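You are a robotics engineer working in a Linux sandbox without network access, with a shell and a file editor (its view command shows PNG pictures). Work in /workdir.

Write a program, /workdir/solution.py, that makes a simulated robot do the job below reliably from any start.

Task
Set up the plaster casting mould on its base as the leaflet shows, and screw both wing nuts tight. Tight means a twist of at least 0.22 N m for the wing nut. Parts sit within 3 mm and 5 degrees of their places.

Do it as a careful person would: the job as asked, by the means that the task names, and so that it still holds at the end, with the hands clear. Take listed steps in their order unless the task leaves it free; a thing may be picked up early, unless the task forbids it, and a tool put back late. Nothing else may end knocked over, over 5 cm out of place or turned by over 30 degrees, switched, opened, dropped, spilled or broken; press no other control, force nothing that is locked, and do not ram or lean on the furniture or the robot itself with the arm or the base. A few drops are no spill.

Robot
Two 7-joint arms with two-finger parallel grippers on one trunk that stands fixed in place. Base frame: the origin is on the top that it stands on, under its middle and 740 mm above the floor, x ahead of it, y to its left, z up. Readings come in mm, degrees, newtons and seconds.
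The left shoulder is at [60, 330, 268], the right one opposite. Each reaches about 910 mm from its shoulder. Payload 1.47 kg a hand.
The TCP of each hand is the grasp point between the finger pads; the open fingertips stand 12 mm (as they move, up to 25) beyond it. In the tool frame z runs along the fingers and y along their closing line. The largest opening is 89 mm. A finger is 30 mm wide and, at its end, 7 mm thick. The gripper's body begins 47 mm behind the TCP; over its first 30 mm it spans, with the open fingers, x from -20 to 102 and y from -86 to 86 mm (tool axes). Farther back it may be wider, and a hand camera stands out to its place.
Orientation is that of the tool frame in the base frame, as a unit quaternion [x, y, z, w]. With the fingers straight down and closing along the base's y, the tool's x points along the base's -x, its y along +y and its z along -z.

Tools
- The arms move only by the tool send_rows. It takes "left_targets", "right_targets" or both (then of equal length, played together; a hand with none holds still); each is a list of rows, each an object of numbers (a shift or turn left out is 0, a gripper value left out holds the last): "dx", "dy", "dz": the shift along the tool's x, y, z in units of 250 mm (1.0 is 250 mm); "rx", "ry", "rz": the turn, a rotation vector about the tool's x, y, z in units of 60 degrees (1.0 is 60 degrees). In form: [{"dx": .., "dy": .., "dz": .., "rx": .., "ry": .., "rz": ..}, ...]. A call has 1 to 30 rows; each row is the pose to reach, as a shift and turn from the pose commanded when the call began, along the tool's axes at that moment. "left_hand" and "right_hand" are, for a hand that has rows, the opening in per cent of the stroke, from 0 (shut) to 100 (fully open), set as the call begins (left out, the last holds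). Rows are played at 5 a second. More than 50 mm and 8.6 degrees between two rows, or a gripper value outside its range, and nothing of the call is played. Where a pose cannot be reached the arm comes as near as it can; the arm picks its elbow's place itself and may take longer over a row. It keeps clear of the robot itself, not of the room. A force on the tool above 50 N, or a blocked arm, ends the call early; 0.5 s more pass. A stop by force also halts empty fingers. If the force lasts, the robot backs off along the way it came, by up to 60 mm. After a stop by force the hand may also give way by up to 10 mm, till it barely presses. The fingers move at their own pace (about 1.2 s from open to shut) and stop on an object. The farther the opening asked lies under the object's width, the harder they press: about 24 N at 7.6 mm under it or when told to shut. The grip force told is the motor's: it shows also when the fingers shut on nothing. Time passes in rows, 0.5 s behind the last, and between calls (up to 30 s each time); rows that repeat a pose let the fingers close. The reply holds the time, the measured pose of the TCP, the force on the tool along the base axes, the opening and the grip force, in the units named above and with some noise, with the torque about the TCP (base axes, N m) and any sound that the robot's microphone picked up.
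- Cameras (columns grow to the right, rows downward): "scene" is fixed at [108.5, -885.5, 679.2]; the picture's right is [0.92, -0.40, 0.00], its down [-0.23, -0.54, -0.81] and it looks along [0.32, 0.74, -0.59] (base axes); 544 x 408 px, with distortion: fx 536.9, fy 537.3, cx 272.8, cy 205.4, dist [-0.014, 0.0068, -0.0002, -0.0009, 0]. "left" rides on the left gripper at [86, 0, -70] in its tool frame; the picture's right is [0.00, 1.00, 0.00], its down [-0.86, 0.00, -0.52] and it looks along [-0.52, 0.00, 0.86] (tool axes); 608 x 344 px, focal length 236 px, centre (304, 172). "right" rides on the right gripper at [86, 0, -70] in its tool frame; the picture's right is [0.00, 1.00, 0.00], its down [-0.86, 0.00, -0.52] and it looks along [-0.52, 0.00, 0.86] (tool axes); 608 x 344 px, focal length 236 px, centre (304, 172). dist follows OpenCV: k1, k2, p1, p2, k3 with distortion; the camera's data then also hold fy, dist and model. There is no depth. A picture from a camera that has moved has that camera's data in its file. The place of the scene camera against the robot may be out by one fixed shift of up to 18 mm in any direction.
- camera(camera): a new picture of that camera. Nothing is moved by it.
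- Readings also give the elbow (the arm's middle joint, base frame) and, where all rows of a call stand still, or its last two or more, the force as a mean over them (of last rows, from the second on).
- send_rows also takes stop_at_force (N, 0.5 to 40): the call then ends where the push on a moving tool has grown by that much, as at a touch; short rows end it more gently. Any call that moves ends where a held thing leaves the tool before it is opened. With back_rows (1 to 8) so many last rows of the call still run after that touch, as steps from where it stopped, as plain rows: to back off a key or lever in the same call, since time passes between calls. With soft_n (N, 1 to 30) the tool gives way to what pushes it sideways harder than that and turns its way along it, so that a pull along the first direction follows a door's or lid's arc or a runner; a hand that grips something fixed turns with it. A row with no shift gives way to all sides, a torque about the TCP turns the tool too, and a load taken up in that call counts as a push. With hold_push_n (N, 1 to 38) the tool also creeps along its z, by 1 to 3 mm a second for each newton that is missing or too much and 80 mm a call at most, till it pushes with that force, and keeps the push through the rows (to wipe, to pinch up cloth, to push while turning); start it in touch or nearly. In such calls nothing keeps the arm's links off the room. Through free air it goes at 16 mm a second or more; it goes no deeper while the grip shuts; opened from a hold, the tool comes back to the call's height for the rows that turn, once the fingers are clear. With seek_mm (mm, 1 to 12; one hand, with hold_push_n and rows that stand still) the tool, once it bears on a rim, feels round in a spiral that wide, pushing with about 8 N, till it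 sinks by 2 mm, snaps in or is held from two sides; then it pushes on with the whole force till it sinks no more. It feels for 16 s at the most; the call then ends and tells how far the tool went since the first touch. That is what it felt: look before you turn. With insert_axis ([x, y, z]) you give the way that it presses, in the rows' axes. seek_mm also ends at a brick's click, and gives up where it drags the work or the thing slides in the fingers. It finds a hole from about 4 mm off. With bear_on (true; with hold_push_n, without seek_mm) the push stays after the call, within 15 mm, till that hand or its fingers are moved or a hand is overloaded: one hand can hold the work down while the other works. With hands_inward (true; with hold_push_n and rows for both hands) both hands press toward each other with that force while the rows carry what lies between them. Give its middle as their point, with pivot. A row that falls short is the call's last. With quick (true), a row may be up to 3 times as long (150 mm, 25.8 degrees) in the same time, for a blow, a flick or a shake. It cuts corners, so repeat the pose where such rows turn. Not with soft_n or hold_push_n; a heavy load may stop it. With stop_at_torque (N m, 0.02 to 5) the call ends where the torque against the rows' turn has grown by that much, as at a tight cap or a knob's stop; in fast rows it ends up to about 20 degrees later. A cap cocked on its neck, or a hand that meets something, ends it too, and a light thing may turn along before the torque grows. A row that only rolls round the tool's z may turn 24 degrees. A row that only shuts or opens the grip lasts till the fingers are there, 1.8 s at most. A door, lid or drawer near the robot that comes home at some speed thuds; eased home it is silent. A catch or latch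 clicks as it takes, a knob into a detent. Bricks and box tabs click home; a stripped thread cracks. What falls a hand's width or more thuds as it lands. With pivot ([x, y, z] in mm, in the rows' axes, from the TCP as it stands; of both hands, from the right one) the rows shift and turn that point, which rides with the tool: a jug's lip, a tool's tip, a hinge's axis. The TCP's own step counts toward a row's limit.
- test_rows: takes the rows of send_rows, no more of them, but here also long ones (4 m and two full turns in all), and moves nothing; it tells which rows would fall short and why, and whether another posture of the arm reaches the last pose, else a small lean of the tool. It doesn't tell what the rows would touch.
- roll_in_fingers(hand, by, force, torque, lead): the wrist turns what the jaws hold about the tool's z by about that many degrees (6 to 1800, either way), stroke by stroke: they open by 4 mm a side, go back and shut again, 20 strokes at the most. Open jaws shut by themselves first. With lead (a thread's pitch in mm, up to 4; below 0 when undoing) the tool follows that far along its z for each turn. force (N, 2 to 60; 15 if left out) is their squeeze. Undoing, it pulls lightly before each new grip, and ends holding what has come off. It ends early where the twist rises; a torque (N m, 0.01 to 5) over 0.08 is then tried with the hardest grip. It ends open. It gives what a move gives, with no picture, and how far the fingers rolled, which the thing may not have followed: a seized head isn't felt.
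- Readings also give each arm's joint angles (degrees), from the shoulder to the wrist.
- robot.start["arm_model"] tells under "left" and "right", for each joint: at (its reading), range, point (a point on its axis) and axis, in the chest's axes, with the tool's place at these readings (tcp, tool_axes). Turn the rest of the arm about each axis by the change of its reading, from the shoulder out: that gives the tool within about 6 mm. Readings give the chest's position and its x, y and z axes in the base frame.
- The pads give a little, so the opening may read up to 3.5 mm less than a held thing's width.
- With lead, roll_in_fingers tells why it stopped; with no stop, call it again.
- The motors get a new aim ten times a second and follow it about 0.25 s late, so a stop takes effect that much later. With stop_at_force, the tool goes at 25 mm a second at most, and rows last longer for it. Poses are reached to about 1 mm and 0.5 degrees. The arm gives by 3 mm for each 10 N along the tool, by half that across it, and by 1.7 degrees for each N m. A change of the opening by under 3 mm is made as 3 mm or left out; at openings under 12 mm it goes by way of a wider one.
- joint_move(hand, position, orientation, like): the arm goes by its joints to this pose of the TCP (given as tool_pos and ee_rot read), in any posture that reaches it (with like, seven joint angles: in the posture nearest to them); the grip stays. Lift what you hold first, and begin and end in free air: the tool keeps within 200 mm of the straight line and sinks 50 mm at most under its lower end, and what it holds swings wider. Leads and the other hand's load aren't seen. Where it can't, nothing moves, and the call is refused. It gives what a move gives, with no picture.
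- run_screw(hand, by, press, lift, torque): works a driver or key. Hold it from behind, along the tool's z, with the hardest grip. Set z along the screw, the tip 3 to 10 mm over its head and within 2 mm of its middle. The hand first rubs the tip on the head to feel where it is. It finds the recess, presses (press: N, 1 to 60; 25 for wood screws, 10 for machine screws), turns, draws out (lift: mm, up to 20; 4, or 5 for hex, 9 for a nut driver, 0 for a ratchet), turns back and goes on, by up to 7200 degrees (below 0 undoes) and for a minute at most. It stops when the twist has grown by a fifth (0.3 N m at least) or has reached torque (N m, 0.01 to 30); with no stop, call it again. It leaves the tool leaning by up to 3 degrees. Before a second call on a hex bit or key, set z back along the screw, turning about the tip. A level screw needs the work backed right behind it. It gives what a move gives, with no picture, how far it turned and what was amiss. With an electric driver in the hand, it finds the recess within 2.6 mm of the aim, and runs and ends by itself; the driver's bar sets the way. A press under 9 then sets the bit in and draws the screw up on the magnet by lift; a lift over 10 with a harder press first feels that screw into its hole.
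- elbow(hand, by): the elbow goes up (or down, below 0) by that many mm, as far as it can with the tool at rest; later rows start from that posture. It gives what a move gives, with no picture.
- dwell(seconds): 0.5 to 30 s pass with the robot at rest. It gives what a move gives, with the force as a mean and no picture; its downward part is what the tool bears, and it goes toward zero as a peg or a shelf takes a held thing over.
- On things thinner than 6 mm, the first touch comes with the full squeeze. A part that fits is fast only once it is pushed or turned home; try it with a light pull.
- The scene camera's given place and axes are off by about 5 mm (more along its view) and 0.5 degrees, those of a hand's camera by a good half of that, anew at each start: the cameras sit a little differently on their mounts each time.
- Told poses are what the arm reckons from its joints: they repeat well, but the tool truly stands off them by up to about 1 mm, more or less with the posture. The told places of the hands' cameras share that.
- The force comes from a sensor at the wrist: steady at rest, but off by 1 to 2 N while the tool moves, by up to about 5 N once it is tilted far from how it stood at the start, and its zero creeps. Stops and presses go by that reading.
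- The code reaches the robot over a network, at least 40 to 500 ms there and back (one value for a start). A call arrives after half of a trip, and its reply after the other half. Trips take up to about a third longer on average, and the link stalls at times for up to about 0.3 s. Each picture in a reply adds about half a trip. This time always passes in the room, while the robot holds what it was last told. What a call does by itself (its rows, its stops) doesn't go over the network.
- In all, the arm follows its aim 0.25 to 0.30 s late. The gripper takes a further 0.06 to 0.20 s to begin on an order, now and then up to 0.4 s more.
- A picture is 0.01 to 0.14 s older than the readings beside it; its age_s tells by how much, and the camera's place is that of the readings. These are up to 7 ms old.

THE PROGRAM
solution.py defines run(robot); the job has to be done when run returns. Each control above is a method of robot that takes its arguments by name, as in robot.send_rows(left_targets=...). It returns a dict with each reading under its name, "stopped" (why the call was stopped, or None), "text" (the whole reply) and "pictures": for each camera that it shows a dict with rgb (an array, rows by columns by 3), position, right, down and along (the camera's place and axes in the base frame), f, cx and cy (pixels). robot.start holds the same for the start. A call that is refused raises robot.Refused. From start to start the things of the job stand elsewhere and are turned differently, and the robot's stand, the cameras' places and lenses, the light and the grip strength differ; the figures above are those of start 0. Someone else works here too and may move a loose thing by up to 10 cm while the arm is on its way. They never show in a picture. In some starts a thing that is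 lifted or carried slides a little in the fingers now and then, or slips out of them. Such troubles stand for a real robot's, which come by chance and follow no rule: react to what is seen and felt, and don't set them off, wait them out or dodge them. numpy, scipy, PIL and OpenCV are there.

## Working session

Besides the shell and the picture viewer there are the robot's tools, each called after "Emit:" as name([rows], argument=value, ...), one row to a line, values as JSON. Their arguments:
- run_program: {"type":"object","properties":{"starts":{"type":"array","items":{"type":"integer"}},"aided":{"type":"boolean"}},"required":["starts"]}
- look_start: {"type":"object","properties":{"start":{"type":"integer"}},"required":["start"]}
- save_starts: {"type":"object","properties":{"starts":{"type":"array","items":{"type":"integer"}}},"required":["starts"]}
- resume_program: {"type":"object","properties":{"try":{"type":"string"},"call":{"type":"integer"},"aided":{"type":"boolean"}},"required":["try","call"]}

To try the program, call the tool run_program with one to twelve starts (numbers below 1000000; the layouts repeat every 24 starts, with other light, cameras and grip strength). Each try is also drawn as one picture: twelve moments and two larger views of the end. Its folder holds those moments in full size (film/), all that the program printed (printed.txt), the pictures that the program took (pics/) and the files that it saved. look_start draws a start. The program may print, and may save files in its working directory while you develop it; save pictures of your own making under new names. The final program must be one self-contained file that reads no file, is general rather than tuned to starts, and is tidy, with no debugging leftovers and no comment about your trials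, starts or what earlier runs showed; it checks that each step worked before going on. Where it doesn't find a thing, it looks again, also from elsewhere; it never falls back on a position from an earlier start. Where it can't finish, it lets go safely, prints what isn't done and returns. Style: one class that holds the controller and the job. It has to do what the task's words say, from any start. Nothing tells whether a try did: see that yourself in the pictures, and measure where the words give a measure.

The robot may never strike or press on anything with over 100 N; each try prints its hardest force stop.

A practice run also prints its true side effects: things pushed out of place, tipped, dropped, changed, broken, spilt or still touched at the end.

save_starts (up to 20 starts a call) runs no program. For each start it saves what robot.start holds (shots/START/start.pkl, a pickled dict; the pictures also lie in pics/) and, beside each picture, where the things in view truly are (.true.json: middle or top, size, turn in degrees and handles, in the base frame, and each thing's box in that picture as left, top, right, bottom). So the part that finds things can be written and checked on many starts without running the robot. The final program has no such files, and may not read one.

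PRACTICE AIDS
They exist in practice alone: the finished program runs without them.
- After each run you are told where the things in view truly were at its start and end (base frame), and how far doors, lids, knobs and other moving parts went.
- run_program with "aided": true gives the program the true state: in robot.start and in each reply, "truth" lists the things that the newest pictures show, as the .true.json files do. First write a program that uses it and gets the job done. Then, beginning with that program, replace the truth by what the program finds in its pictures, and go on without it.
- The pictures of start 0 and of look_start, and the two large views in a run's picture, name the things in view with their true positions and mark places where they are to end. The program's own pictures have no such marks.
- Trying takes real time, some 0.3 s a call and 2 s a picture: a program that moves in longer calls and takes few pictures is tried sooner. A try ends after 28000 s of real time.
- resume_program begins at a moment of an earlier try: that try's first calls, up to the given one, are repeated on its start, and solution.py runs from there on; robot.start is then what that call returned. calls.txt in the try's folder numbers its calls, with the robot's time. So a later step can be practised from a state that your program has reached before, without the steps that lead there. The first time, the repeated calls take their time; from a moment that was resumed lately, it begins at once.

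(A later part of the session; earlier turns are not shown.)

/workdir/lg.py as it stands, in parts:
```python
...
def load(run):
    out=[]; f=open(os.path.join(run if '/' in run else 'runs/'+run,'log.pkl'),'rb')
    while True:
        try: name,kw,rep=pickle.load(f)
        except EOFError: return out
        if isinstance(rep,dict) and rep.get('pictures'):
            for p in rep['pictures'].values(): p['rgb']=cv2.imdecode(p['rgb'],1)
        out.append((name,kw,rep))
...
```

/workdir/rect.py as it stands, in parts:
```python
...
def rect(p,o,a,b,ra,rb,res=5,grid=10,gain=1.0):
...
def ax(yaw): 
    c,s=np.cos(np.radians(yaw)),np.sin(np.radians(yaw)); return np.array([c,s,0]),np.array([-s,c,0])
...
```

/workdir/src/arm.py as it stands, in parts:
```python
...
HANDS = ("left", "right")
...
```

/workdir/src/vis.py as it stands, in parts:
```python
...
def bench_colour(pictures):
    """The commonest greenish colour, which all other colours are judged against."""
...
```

Emit:
run_program(starts=[25,27,29,30,34,38,42,43,44,46], aided=true)

```text
start 25: the program ran to its end; ended at 53 s after 32 calls; force stops 0; side effects: none; picture: runs/015_start25/film.png
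truly, at the start (base frame, mm): mould base middle [209.0, -118.0, 44.0], turned 14.0 degrees; pink bead mould middle [404.0, 217.0, 10.0], turned -93.0 degrees; blue dentil mould middle [116.0, 84.0, 10.0], turned -173.0 degrees; long board middle [417.0, -115.0, 31.0], turned -90.0 degrees; long board middle [457.0, -115.0, 31.0], turned -90.0 degrees; long board middle [497.0, -115.0, 31.0], turned -90.0 degrees; end board middle [280.0, -304.0, 28.0], turned 0.0 degrees; clamp block middle [345.0, -404.0, 27.0], turned 148.0 degrees; end board middle [280.0, -346.0, 28.0], turned 0.0 degrees; clamp block middle [520.0, -378.0, 27.0], turned -121.0 degrees; wing nut middle [445.0, 72.0, 8.0], turned -58.0 degrees; wing nut middle [387.0, 34.0, 8.0], turned 163.0 degrees; mould leaflet middle [624.0, -115.0, 133.0], turned -90.0 degrees
truly, at the end (base frame, mm): mould base middle [209.0, -118.0, 44.0], turned 14.0 degrees; pink bead mould middle [404.0, 217.0, 10.0], turned -93.0 degrees; blue dentil mould middle [116.0, 84.0, 10.0], turned -173.0 degrees; long board middle [417.0, -115.0, 31.0], turned -90.0 degrees; long board middle [457.0, -115.0, 31.0], turned -90.0 degrees; long board middle [497.0, -115.0, 31.0], turned -90.0 degrees; end board middle [280.0, -304.0, 28.0], turned 0.0 degrees; clamp block middle [345.0, -404.0, 27.0], turned 148.0 degrees; end board middle [280.0, -346.0, 28.0], turned 0.0 degrees; clamp block middle [520.0, -378.0, 27.0], turned -121.0 degrees; wing nut middle [445.0, 72.0, 8.0], turned -58.0 degrees; wing nut middle [387.0, 34.0, 8.0], turned 163.0 degrees; mould leaflet middle [624.0, -115.0, 133.0], turned -90.0 degrees
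done 6 52.6 28.44312357902527

start 27: the program ran to its end; ended at 72 s after 32 calls; force stops 0; side effects: none; picture: runs/015_start27/film.png
truly, at the start (base frame, mm): mould base middle [257.0, -120.0, 44.0], turned -175.0 degrees; pink bead mould middle [176.0, 112.0, 10.0], turned 169.0 degrees; long board middle [417.0, -115.0, 31.0], turned -90.0 degrees; long board middle [457.0, -115.0, 31.0], turned -90.0 degrees; long board middle [497.0, -115.0, 31.0], turned -90.0 degrees; end board middle [280.0, -304.0, 28.0], turned 0.0 degrees; clamp block middle [222.0, -261.0, 27.0], turned -18.0 degrees; end board middle [280.0, -346.0, 28.0], turned 0.0 degrees; clamp block middle [399.0, -347.0, 27.0], turned 78.0 degrees; wing nut middle [428.0, 54.0, 8.0], turned -83.0 degrees; wing nut middle [430.0, 189.0, 8.0], turned 146.0 degrees; mould leaflet middle [624.0, -115.0, 133.0], turned -90.0 degrees
truly, at the end (base frame, mm): mould base middle [257.0, -120.0, 44.0], turned -175.0 degrees; pink bead mould middle [176.0, 112.0, 10.0], turned 169.0 degrees; blue dentil mould middle [191.0, 204.0, 10.0], turned 175.0 degrees; long board middle [417.0, -115.0, 31.0], turned -90.0 degrees; long board middle [457.0, -115.0, 31.0], turned -90.0 degrees; long board middle [497.0, -115.0, 31.0], turned -90.0 degrees; end board middle [280.0, -304.0, 28.0], turned 0.0 degrees; clamp block middle [222.0, -261.0, 27.0], turned -18.0 degrees; end board middle [280.0, -346.0, 28.0], turned 0.0 degrees; clamp block middle [399.0, -347.0, 27.0], turned 78.0 degrees; wing nut middle [428.0, 54.0, 8.0], turned -83.0 degrees; wing nut middle [430.0, 189.0, 8.0], turned 146.0 degrees; mould leaflet middle [624.0, -115.0, 133.0], turned -90.0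 degrees; dimmer knob middle [260.0, 290.0, 7.0], turned -90.0 degrees; dimmer knob middle [320.0, 290.0, 7.0], turned -90.0 degrees
done 6 71.5 33.070653200149536

start 29: the program ran to its end; ended at 60 s after 33 calls; force stops 0; side effects: none; picture: runs/015_start29/film.png
truly, at the start (base frame, mm): mould base middle [235.0, -200.0, 44.0], turned -88.0 degrees; pink bead mould middle [363.0, -12.0, 10.0], turned -6.0 degrees; blue dentil mould middle [129.0, 84.0, 10.0], turned 176.0 degrees; long board middle [417.0, -215.0, 31.0], turned -90.0 degrees; long board middle [457.0, -215.0, 31.0], turned -90.0 degrees; long board middle [497.0, -215.0, 31.0], turned -90.0 degrees; end board middle [280.0, -404.0, 28.0], turned 0.0 degrees; clamp block middle [390.0, -363.0, 27.0], turned 96.0 degrees; end board middle [280.0, -446.0, 28.0], turned 0.0 degrees; clamp block middle [461.0, -434.0, 27.0], turned 93.0 degrees; wing nut middle [489.0, -59.0, 8.0], turned 47.0 degrees; wing nut middle [372.0, -112.0, 8.0], turned -156.0 degrees; mould leaflet middle [627.0, -222.0, 133.0], turned -90.0 degrees; dimmer knob middle [320.0, 190.0, 7.0], turned -90.0 degrees; dimmer knob middle [260.0, 190.0, 7.0], turned -90.0 degrees
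truly, at the end (base frame, mm): mould base middle [235.0, -200.0, 44.0], turned -88.0 degrees; pink bead mould middle [363.0, -12.0, 10.0], turned -6.0 degrees; blue dentil mould middle [129.0, 84.0, 10.0], turned 176.0 degrees; long board middle [417.0, -215.0, 31.0], turned -90.0 degrees; long board middle [457.0, -215.0, 31.0], turned -90.0 degrees; long board middle [497.0, -215.0, 31.0], turned -90.0 degrees; end board middle [280.0, -404.0, 28.0], turned 0.0 degrees; clamp block middle [390.0, -363.0, 27.0], turned 96.0 degrees; end board middle [280.0, -446.0, 28.0], turned 0.0 degrees; clamp block middle [461.0, -434.0, 27.0], turned 93.0 degrees; wing nut middle [489.0, -59.0, 8.0], turned 47.0 degrees; wing nut middle [372.0, -112.0, 8.0], turned -156.0 degrees; mould leaflet middle [627.0, -222.0, 133.0], turned -90.0 degrees; dimmer knob middle [260.0, 190.0, 7.0], turned -90.0 degrees; dimmer knob middle [320.0, 190.0, 7.0], turned -90.0 degrees
   REFUSED joint_move it found no way there; nothing moved
done 6 60.3 28.93151617050171

start 30: the program ran to its end; ended at 52 s after 32 calls; force stops 0; side effects: none; picture: runs/015_start30/film.png
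truly, at the start (base frame, mm): mould base middle [224.0, -51.0, 44.0], turned -22.0 degrees; pink bead mould middle [307.0, 238.0, 10.0], turned -2.0 degrees; blue dentil mould middle [175.0, 136.0, 10.0], turned -13.0 degrees; long board middle [417.0, -115.0, 31.0], turned -90.0 degrees; long board middle [457.0, -115.0, 31.0], turned -90.0 degrees; long board middle [497.0, -115.0, 31.0], turned -90.0 degrees; end board middle [280.0, -304.0, 28.0], turned 0.0 degrees; clamp block middle [445.0, -315.0, 27.0], turned 48.0 degrees; end board middle [280.0, -346.0, 28.0], turned 0.0 degrees; clamp block middle [192.0, -254.0, 27.0], turned 23.0 degrees; wing nut middle [473.0, 96.0, 8.0], turned -147.0 degrees; wing nut middle [344.0, -223.0, 8.0], turned 169.0 degrees; mould leaflet middle [621.0, -95.0, 133.0], turned -90.0 degrees
truly, at the end (base frame, mm): mould base middle [224.0, -51.0, 44.0], turned -22.0 degrees; pink bead mould middle [307.0, 238.0, 10.0], turned -2.0 degrees; blue dentil mould middle [175.0, 136.0, 10.0], turned -13.0 degrees; long board middle [417.0, -115.0, 31.0], turned -90.0 degrees; long board middle [457.0, -115.0, 31.0], turned -90.0 degrees; long board middle [497.0, -115.0, 31.0], turned -90.0 degrees; end board middle [280.0, -304.0, 28.0], turned 0.0 degrees; clamp block middle [445.0, -315.0, 27.0], turned 48.0 degrees; end board middle [280.0, -346.0, 28.0], turned 0.0 degrees; clamp block middle [192.0, -254.0, 27.0], turned 23.0 degrees; wing nut middle [473.0, 96.0, 8.0], turned -147.0 degrees; wing nut middle [344.0, -223.0, 8.0], turned 169.0 degrees; mould leaflet middle [621.0, -95.0, 133.0], turned -90.0 degrees
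done 6 52.2 25.786478281021118

start 34: the program ran to its end; ended at 70 s after 32 calls; force stops 0; side effects: none; picture: runs/015_start34/film.png
truly, at the start (base frame, mm): mould base middle [272.0, -316.0, 44.0], turned -87.0 degrees; pink bead mould middle [360.0, -91.0, 10.0], turned 174.0 degrees; blue dentil mould middle [208.0, -39.0, 10.0], turned -171.0 degrees; long board middle [417.0, -315.0, 31.0], turned -90.0 degrees; long board middle [457.0, -315.0, 31.0], turned -90.0 degrees; long board middle [497.0, -315.0, 31.0], turned -90.0 degrees; end board middle [280.0, -504.0, 28.0], turned 0.0 degrees; clamp block middle [472.0, -588.0, 27.0], turned 24.0 degrees; end board middle [280.0, -546.0, 28.0], turned 0.0 degrees; clamp block middle [417.0, -518.0, 27.0], turned 165.0 degrees; wing nut middle [374.0, 44.0, 8.0], turned 119.0 degrees; wing nut middle [276.0, 38.0, 8.0], turned -122.0 degrees; dimmer knob middle [320.0, 90.0, 7.0], turned -90.0 degrees; mould leaflet middle [624.0, -315.0, 133.0], turned -90.0 degrees; dimmer knob middle [260.0, 90.0, 7.0], turned -90.0 degrees; dimmer knob middle [320.0, 144.0, 7.0], turned -90.0 degrees
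truly, at the end (base frame, mm): mould base middle [272.0, -316.0, 44.0], turned -87.0 degrees; pink bead mould middle [360.0, -91.0, 10.0], turned 174.0 degrees; blue dentil mould middle [208.0, -39.0, 10.0], turned -171.0 degrees; long board middle [417.0, -315.0, 31.0], turned -90.0 degrees; long board middle [457.0, -315.0, 31.0], turned -90.0 degrees; long board middle [497.0, -315.0, 31.0], turned -90.0 degrees; end board middle [280.0, -504.0, 28.0], turned 0.0 degrees; end board middle [280.0, -546.0, 28.0], turned 0.0 degrees; clamp block middle [417.0, -518.0, 27.0], turned 165.0 degrees; wing nut middle [374.0, 44.0, 8.0], turned 119.0 degrees; wing nut middle [276.0, 38.0, 8.0], turned -122.0 degrees; mould leaflet middle [624.0, -315.0, 133.0], turned -90.0 degrees; dimmer knob middle [320.0, 90.0, 7.0], turned -90.0 degrees
done 6 69.7 31.302478790283203

start 38: the program ran to its end; ended at 59 s after 32 calls; force stops 0; side effects: none; picture: runs/015_start38/film.png
truly, at the start (base frame, mm): mould base middle [294.0, -255.0, 44.0], turned -92.0 degrees; pink bead mould middle [278.0, -50.0, 10.0], turned 6.0 degrees; blue dentil mould middle [163.0, 82.0, 10.0], turned -170.0 degrees; long board middle [417.0, -265.0, 31.0], turned -90.0 degrees; long board middle [457.0, -265.0, 31.0], turned -90.0 degrees; long board middle [497.0, -265.0, 31.0], turned -90.0 degrees; end board middle [280.0, -454.0, 28.0], turned 0.0 degrees; clamp block middle [411.0, -453.0, 27.0], turned 21.0 degrees; end board middle [280.0, -496.0, 28.0], turned 0.0 degrees; clamp block middle [471.0, -523.0, 27.0], turned -129.0 degrees; wing nut middle [90.0, -243.0, 8.0], turned 97.0 degrees; wing nut middle [411.0, -47.0, 8.0], turned 162.0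 degrees; mould leaflet middle [624.0, -265.0, 133.0], turned -90.0 degrees; dimmer knob middle [320.0, 140.0, 7.0], turned -90.0 degrees; dimmer knob middle [260.0, 140.0, 7.0], turned -90.0 degrees; dimmer knob middle [320.0, 194.0, 7.0], turned -90.0 degrees
truly, at the end (base frame, mm): mould base middle [294.0, -255.0, 44.0], turned -92.0 degrees; pink bead mould middle [278.0, -50.0, 10.0], turned 6.0 degrees; blue dentil mould middle [163.0, 82.0, 10.0], turned -170.0 degrees; long board middle [417.0, -265.0, 31.0], turned -90.0 degrees; long board middle [457.0, -265.0, 31.0], turned -90.0 degrees; long board middle [497.0, -265.0, 31.0], turned -90.0 degrees; end board middle [280.0, -454.0, 28.0], turned 0.0 degrees; clamp block middle [411.0, -453.0, 27.0], turned 21.0 degrees; end board middle [280.0, -496.0, 28.0], turned 0.0 degrees; clamp block middle [471.0, -523.0, 27.0], turned -129.0 degrees; wing nut middle [90.0, -243.0, 8.0], turned 97.0 degrees; wing nut middle [411.0, -47.0, 8.0], turned 162.0 degrees; mould leaflet middle [624.0, -265.0, 133.0], turned -90.0 degrees; dimmer knob middle [320.0, 140.0, 7.0], turned -90.0 degrees
done 6 58.4 29.652018308639526

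start 42: the program ran to its end; ended at 58 s after 32 calls; force stops 0; side effects: none; picture: runs/015_start42/film.png
truly, at the start (base frame, mm): mould base middle [208.0, -114.0, 44.0], turned 6.0 degrees; pink bead mould middle [158.0, 39.0, 10.0], turned -7.0 degrees; blue dentil mould middle [99.0, 151.0, 10.0], turned -89.0 degrees; long board middle [417.0, -115.0, 31.0], turned -90.0 degrees; long board middle [457.0, -115.0, 31.0], turned -90.0 degrees; long board middle [497.0, -115.0, 31.0], turned -90.0 degrees; end board middle [280.0, -304.0, 28.0], turned 0.0 degrees; clamp block middle [408.0, -290.0, 27.0], turned -83.0 degrees; end board middle [280.0, -346.0, 28.0], turned 0.0 degrees; clamp block middle [483.0, -278.0, 27.0], turned 63.0 degrees; wing nut middle [302.0, 209.0, 8.0], turned 40.0 degrees; wing nut middle [378.0, 229.0, 8.0], turned -77.0 degrees; mould leaflet middle [624.0, -115.0, 133.0], turned -90.0 degrees
truly, at the end (base frame, mm): mould base middle [208.0, -114.0, 44.0], turned 6.0 degrees; pink bead mould middle [158.0, 39.0, 10.0], turned -7.0 degrees; blue dentil mould middle [99.0, 151.0, 10.0], turned -89.0 degrees; long board middle [417.0, -115.0, 31.0], turned -90.0 degrees; long board middle [457.0, -115.0, 31.0], turned -90.0 degrees; long board middle [497.0, -115.0, 31.0], turned -90.0 degrees; end board middle [280.0, -304.0, 28.0], turned 0.0 degrees; clamp block middle [408.0, -290.0, 27.0], turned -83.0 degrees; end board middle [280.0, -346.0, 28.0], turned 0.0 degrees; clamp block middle [483.0, -278.0, 27.0], turned 63.0 degrees; wing nut middle [302.0, 209.0, 8.0], turned 40.0 degrees; wing nut middle [378.0, 229.0, 8.0], turned -77.0 degrees; mould leaflet middle [624.0,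 -115.0, 133.0], turned -90.0 degrees
done 6 57.3 28.44021224975586

start 43: the program ran to its end; ended at 74 s after 32 calls; force stops 0; side effects: none; picture: runs/015_start43/film.png
truly, at the start (base frame, mm): mould base middle [247.0, -122.0, 44.0], turned -75.0 degrees; pink bead mould middle [293.0, 113.0, 10.0], turned -17.0 degrees; long board middle [417.0, -115.0, 31.0], turned -90.0 degrees; long board middle [457.0, -115.0, 31.0], turned -90.0 degrees; long board middle [497.0, -115.0, 31.0], turned -90.0 degrees; end board middle [280.0, -304.0, 28.0], turned 0.0 degrees; clamp block middle [295.0, -393.0, 27.0], turned -12.0 degrees; end board middle [280.0, -346.0, 28.0], turned 0.0 degrees; clamp block middle [411.0, -367.0, 27.0], turned -151.0 degrees; wing nut middle [418.0, 257.0, 8.0], turned 169.0 degrees; wing nut middle [484.0, 121.0, 8.0], turned 16.0 degrees; mould leaflet middle [624.0, -115.0, 133.0], turned -90.0 degrees
truly, at the end (base frame, mm): mould base middle [247.0, -122.0, 44.0], turned -75.0 degrees; pink bead mould middle [293.0, 113.0, 10.0], turned -17.0 degrees; blue dentil mould middle [55.0, 140.0, 10.0], turned -119.0 degrees; long board middle [417.0, -115.0, 31.0], turned -90.0 degrees; long board middle [457.0, -115.0, 31.0], turned -90.0 degrees; long board middle [497.0, -115.0, 31.0], turned -90.0 degrees; end board middle [280.0, -304.0, 28.0], turned 0.0 degrees; clamp block middle [295.0, -393.0, 27.0], turned -12.0 degrees; end board middle [280.0, -346.0, 28.0], turned 0.0 degrees; clamp block middle [411.0, -367.0, 27.0], turned -151.0 degrees; wing nut middle [418.0, 257.0, 8.0], turned 169.0 degrees; wing nut middle [484.0, 121.0, 8.0], turned 16.0 degrees; mould leaflet middle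 [624.0, -115.0, 133.0], turned -90.0 degrees; dimmer knob middle [260.0, 290.0, 7.0], turned -90.0 degrees
done 6 73.0 32.066593408584595

start 44: the program ran to its end; ended at 68 s after 32 calls; force stops 0; side effects: none; picture: runs/015_start44/film.png
truly, at the start (base frame, mm): mould base middle [282.0, -174.0, 44.0], turned -79.0 degrees; pink bead mould middle [253.0, 180.0, 10.0], turned 2.0 degrees; blue dentil mould middle [283.0, 106.0, 10.0], turned -2.0 degrees; long board middle [417.0, -165.0, 31.0], turned -90.0 degrees; long board middle [457.0, -165.0, 31.0], turned -90.0 degrees; long board middle [497.0, -165.0, 31.0], turned -90.0 degrees; end board middle [280.0, -354.0, 28.0], turned 0.0 degrees; clamp block middle [220.0, -433.0, 27.0], turned -169.0 degrees; end board middle [280.0, -396.0, 28.0], turned 0.0 degrees; clamp block middle [451.0, -319.0, 27.0], turned -27.0 degrees; wing nut middle [419.0, 63.0, 8.0], turned 51.0 degrees; wing nut middle [120.0, -78.0, 8.0], turned 132.0 degrees; mould leaflet middle [624.0, -181.0, 133.0], turned -90.0 degrees
truly, at the end (base frame, mm): mould base middle [282.0, -174.0, 44.0], turned -79.0 degrees; pink bead mould middle [253.0, 180.0, 10.0], turned 2.0 degrees; blue dentil mould middle [283.0, 106.0, 10.0], turned -2.0 degrees; long board middle [417.0, -165.0, 31.0], turned -90.0 degrees; long board middle [457.0, -165.0, 31.0], turned -90.0 degrees; long board middle [497.0, -165.0, 31.0], turned -90.0 degrees; end board middle [280.0, -354.0, 28.0], turned 0.0 degrees; clamp block middle [220.0, -433.0, 27.0], turned -169.0 degrees; end board middle [280.0, -396.0, 28.0], turned 0.0 degrees; clamp block middle [451.0, -319.0, 27.0], turned -27.0 degrees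; wing nut middle [419.0, 63.0, 8.0], turned 51.0 degrees; wing nut middle [120.0, -78.0, 8.0], turned 132.0 degrees; mould leaflet middle [624.0, -181.0, 133.0], turned -90.0 degrees; dimmer knob middle [260.0, 240.0, 7.0], turned -90.0 degrees
done 6 67.5 32.096983909606934

start 46: the program ran to its end; ended at 55 s after 32 calls; force stops 0; side effects: none; picture: runs/015_start46/film.png
truly, at the start (base frame, mm): mould base middle [207.0, -118.0, 44.0], turned 82.0 degrees; pink bead mould middle [406.0, 243.0, 10.0], turned 63.0 degrees; blue dentil mould middle [119.0, 163.0, 10.0], turned 99.0 degrees; long board middle [417.0, -165.0, 31.0], turned -90.0 degrees; long board middle [457.0, -165.0, 31.0], turned -90.0 degrees; long board middle [497.0, -165.0, 31.0], turned -90.0 degrees; end board middle [280.0, -354.0, 28.0], turned 0.0 degrees; clamp block middle [437.0, -322.0, 27.0], turned -95.0 degrees; end board middle [280.0, -396.0, 28.0], turned 0.0 degrees; clamp block middle [393.0, -443.0, 27.0], turned -145.0 degrees; wing nut middle [399.0, 122.0, 8.0], turned 68.0 degrees; wing nut middle [378.0, 4.0, 8.0], turned -150.0 degrees; mould leaflet middle [615.0, -155.0, 133.0], turned -90.0 degrees
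truly, at the end (base frame, mm): mould base middle [207.0, -118.0, 44.0], turned 82.0 degrees; pink bead mould middle [406.0, 243.0, 10.0], turned 63.0 degrees; blue dentil mould middle [119.0, 163.0, 10.0], turned 99.0 degrees; long board middle [417.0, -165.0, 31.0], turned -90.0 degrees; long board middle [457.0, -165.0, 31.0], turned -90.0 degrees; long board middle [497.0, -165.0, 31.0], turned -90.0 degrees; end board middle [280.0, -354.0, 28.0], turned 0.0 degrees; clamp block middle [437.0, -322.0, 27.0], turned -95.0 degrees; end board middle [280.0, -396.0, 28.0], turned 0.0 degrees; clamp block middle [393.0, -443.0, 27.0], turned -145.0 degrees; wing nut middle [399.0, 122.0, 8.0], turned 68.0 degrees; wing nut middle [378.0, 4.0, 8.0], turned -150.0 degrees; mould leaflet middle [615.0, -155.0, 133.0], turned -90.0 degrees; dimmer knob middle [260.0, 240.0, 7.0], turned -90.0 degrees; dimmer knob middle [320.0, 240.0, 7.0], turned -90.0 degrees; dimmer knob middle [260.0, 294.0, 7.0], turned -90.0 degrees
done 6 55.2 29.40903115272522
```

```bash
cd /workdir; python -c "
from lg import *
for r in sorted(glob.glob('runs/01[45]_*')):
    log=load(r); P=[(kw['camera'],rep['pictures'][kw['camera']]) for n,kw,rep in log if n=='camera']
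    print(r,[np.round(bench_colour([log[0][2]['pictures'][h]]),2) for h in HANDS])
    for h in HANDS:
        B=np.array([bench_colour([p]) for c,p in P if c==h]); print('   ',h,B[:,0],B[:,1],B[:,2].round())
"
```

```text
runs/014_start0 [array([ -0.01,  -0.26, 116.  ], dtype=float32), array([-0.  , -0.25, 90.  ], dtype=float32)]
    left [-0.01 -0.01 -0.01 -0.01 -0.01 -0.01] [-0.26 -0.26 -0.26 -0.26 -0.26 -0.26] [119. 134. 123. 116. 124. 127.]
    right [-0.01 -0.01 -0.01 -0.01 -0.01 -0.01] [-0.25 -0.25 -0.25 -0.25 -0.25 -0.25] [113. 116. 104. 124. 118. 125.]
runs/014_start15 [array([ -0.06,  -0.23, 100.  ], dtype=float32), array([ -0.1 ,  -0.21, 103.  ], dtype=float32)]
    left [-0.06 -0.06 -0.06 -0.06 -0.06 -0.06] [-0.23 -0.23 -0.23 -0.22 -0.23 -0.22] [107. 116. 111. 105.  97. 108.]
    right [-0.1  -0.11 -0.1  -0.1  -0.1  -0.1 ] [-0.21 -0.21 -0.2  -0.2  -0.21 -0.2 ] [108.  99. 113. 110. 114. 119.]
runs/014_start17 [array([ -0.1 ,  -0.19, 109.  ], dtype=float32), array([ -0.09,  -0.19, 109.  ], dtype=float32)]
    left [-0.1 -0.1 -0.1 -0.1 -0.1 -0.1] [-0.18 -0.19 -0.19 -0.19 -0.19 -0.18] [117. 113. 104.  89.  98. 103.]
    right [-0.09 -0.09 -0.09 -0.09 -0.09 -0.09] [-0.19 -0.19 -0.19 -0.19 -0.19 -0.19] [121. 121. 104. 131.  99. 118.]
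runs/014_start8 [array([ -0.07,  -0.23, 103.  ], dtype=float32), array([ -0.08,  -0.19, 117.  ], dtype=float32)]
    left [-0.07 -0.08 -0.07 -0.07 -0.07 -0.07] [-0.23 -0.23 -0.23 -0.23 -0.23 -0.23] [ 99. 118.  98.  96.  98.  93.]
    right [-0.09 -0.09 -0.08 -0.08 -0.08 -0.08] [-0.19 -0.19 -0.18 -0.19 -0.19 -0.19] [124. 148. 135. 131. 109. 128.]
runs/015_start25 [array([-0.02, -0.27, 92.  ], dtype=float32), array([ -0.04,  -0.26, 128.  ], dtype=float32)]
    left [-0.02 -0.02 -0.02 -0.02 -0.02 -0.02] [-0.26 -0.26 -0.26 -0.26 -0.26 -0.26] [103. 120. 109. 102. 104. 104.]
    right [-0.05 -0.05 -0.04 -0.05 -0.05 -0.05] [-0.26 -0.26 -0.26 -0.26 -0.26 -0.26] [117. 123. 115. 121. 143. 121.]
runs/015_start27 [array([ -0.08,  -0.19, 103.  ], dtype=float32), array([-0.07, -0.19, 98.  ], dtype=float32)]
    left [-0.08 -0.08 -0.07 -0.07 -0.07 -0.07] [-0.18 -0.19 -0.18 -0.18 -0.18 -0.18] [115. 117. 119. 120. 114. 127.]
    right [-0.08 -0.07 -0.07 -0.07 -0.07 -0.07] [-0.19 -0.19 -0.19 -0.19 -0.19 -0.19] [114. 125. 108. 135. 128. 125.]
runs/015_start29 [array([ -0.05,  -0.25, 121.  ], dtype=float32), array([ -0.05,  -0.23, 128.  ], dtype=float32)]
    left [-0.05 -0.05 -0.05 -0.05 -0.05 -0.05] [-0.24 -0.25 -0.25 -0.25 -0.24 -0.24] [120. 124. 122. 118. 125. 121.]
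    right [-0.05 -0.05 -0.05 -0.05 -0.05 -0.05] [-0.23 -0.23 -0.23 -0.23 -0.22 -0.22] [127. 134. 125. 132. 140. 126.]
runs/015_start30 [array([ -0.07,  -0.24, 125.  ], dtype=float32), array([ -0.05,  -0.25, 110.  ], dtype=float32)]
    left [-0.07 -0.07 -0.07 -0.07 -0.07 -0.07] [-0.24 -0.25 -0.25 -0.24 -0.25 -0.25] [117. 111. 116. 117.  99. 113.]
    right [-0.05 -0.06 -0.05 -0.06 -0.05 -0.06] [-0.25 -0.25 -0.25 -0.25 -0.25 -0.25] [110. 111. 109. 110. 108. 109.]
runs/015_start34 [array([ -0.07,  -0.24, 131.  ], dtype=float32), array([ -0.06,  -0.25, 116.  ], dtype=float32)]
    left [-0.07 -0.07 -0.07 -0.07 -0.07 -0.06] [-0.25 -0.25 -0.25 -0.25 -0.24 -0.24] [119. 126. 117. 100. 120. 111.]
    right [-0.06 -0.06 -0.05 -0.05 -0.05 -0.05] [-0.25 -0.25 -0.25 -0.25 -0.25 -0.24] [112. 114. 116. 124. 102. 119.]
runs/015_start38 [array([ -0.02,  -0.26, 110.  ], dtype=float32), array([ -0.02,  -0.27, 119.  ], dtype=float32)]
    left [-0.02 -0.02 -0.02 -0.02 -0.02 -0.02] [-0.26 -0.26 -0.26 -0.26 -0.26 -0.26] [114. 126. 114. 113. 105. 104.]
    right [-0.02 -0.02 -0.02 -0.02 -0.02 -0.02] [-0.27 -0.27 -0.27 -0.27 -0.27 -0.27] [129. 122. 115. 120. 116. 122.]
runs/015_start42 [array([ -0.09,  -0.23, 127.  ], dtype=float32), array([ -0.07,  -0.23, 110.  ], dtype=float32)]
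    left [-0.08 -0.09 -0.08 -0.08 -0.08 -0.08] [-0.23 -0.23 -0.23 -0.22 -0.23 -0.22] [116. 132. 130. 123. 119. 126.]
    right [-0.07 -0.07 -0.07 -0.07 -0.07 -0.07] [-0.23 -0.23 -0.23 -0.22 -0.23 -0.23] [121. 124.  97. 131. 122. 116.]
runs/015_start43 [array([ -0.04,  -0.25, 127.  ], dtype=float32), array([ -0.03,  -0.26, 100.  ], dtype=float32)]
    left [-0.03 -0.04 -0.03 -0.03 -0.03 -0.03] [-0.25 -0.25 -0.25 -0.25 -0.25 -0.25] [130. 139. 133. 132. 137. 136.]
    right [-0.04 -0.04 -0.04 -0.04 -0.04 -0.04] [-0.26 -0.26 -0.26 -0.27 -0.26 -0.26] [109. 106. 102. 102. 111. 112.]
runs/015_start44 [array([ -0.05,  -0.25, 121.  ], dtype=float32), array([ -0.03,  -0.26, 117.  ], dtype=float32)]
    left [-0.05 -0.05 -0.05 -0.05 -0.05 -0.05] [-0.25 -0.25 -0.25 -0.26 -0.25 -0.25] [122. 127. 130. 120. 122. 118.]
    right [-0.03 -0.03 -0.03 -0.03 -0.03 -0.03] [-0.26 -0.26 -0.26 -0.26 -0.26 -0.25] [136. 138. 120. 140. 124. 142.]
runs/015_start46 [array([ -0.06,  -0.24, 110.  ], dtype=float32), array([ -0.01,  -0.26, 114.  ], dtype=float32)]
    left [-0.06 -0.06 -0.06 -0.05 -0.06 -0.05] [-0.24 -0.24 -0.24 -0.24 -0.24 -0.24] [108. 121. 125. 113.  99. 106.]
    right [-0.01 -0.01 -0.01 -0.01 -0.01 -0.01] [-0.25 -0.26 -0.26 -0.25 -0.25 -0.25] [112. 119. 106. 119. 111. 123.]
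```

```bash
cd /workdir; cat > t3.py <<'EOF'
from lg import *
import rect
log=load('014_start15'); P=[rep['pictures'][kw['camera']] for n,kw,rep in log if n=='camera']
for p in P:
    for k in ('position','right','down','along'): p[k]=np.array(p[k])
Ls=[rect.rect(P[6],(222,-137,18),*rect.ax(-177),(-145,145),(-95,95),res=5,gain=1.0)]
cv2.imwrite('v/a.png',Ls[0])
log=load('008_start12') if 0 else None
EOF
python t3.py
```

```text
(no output)
```

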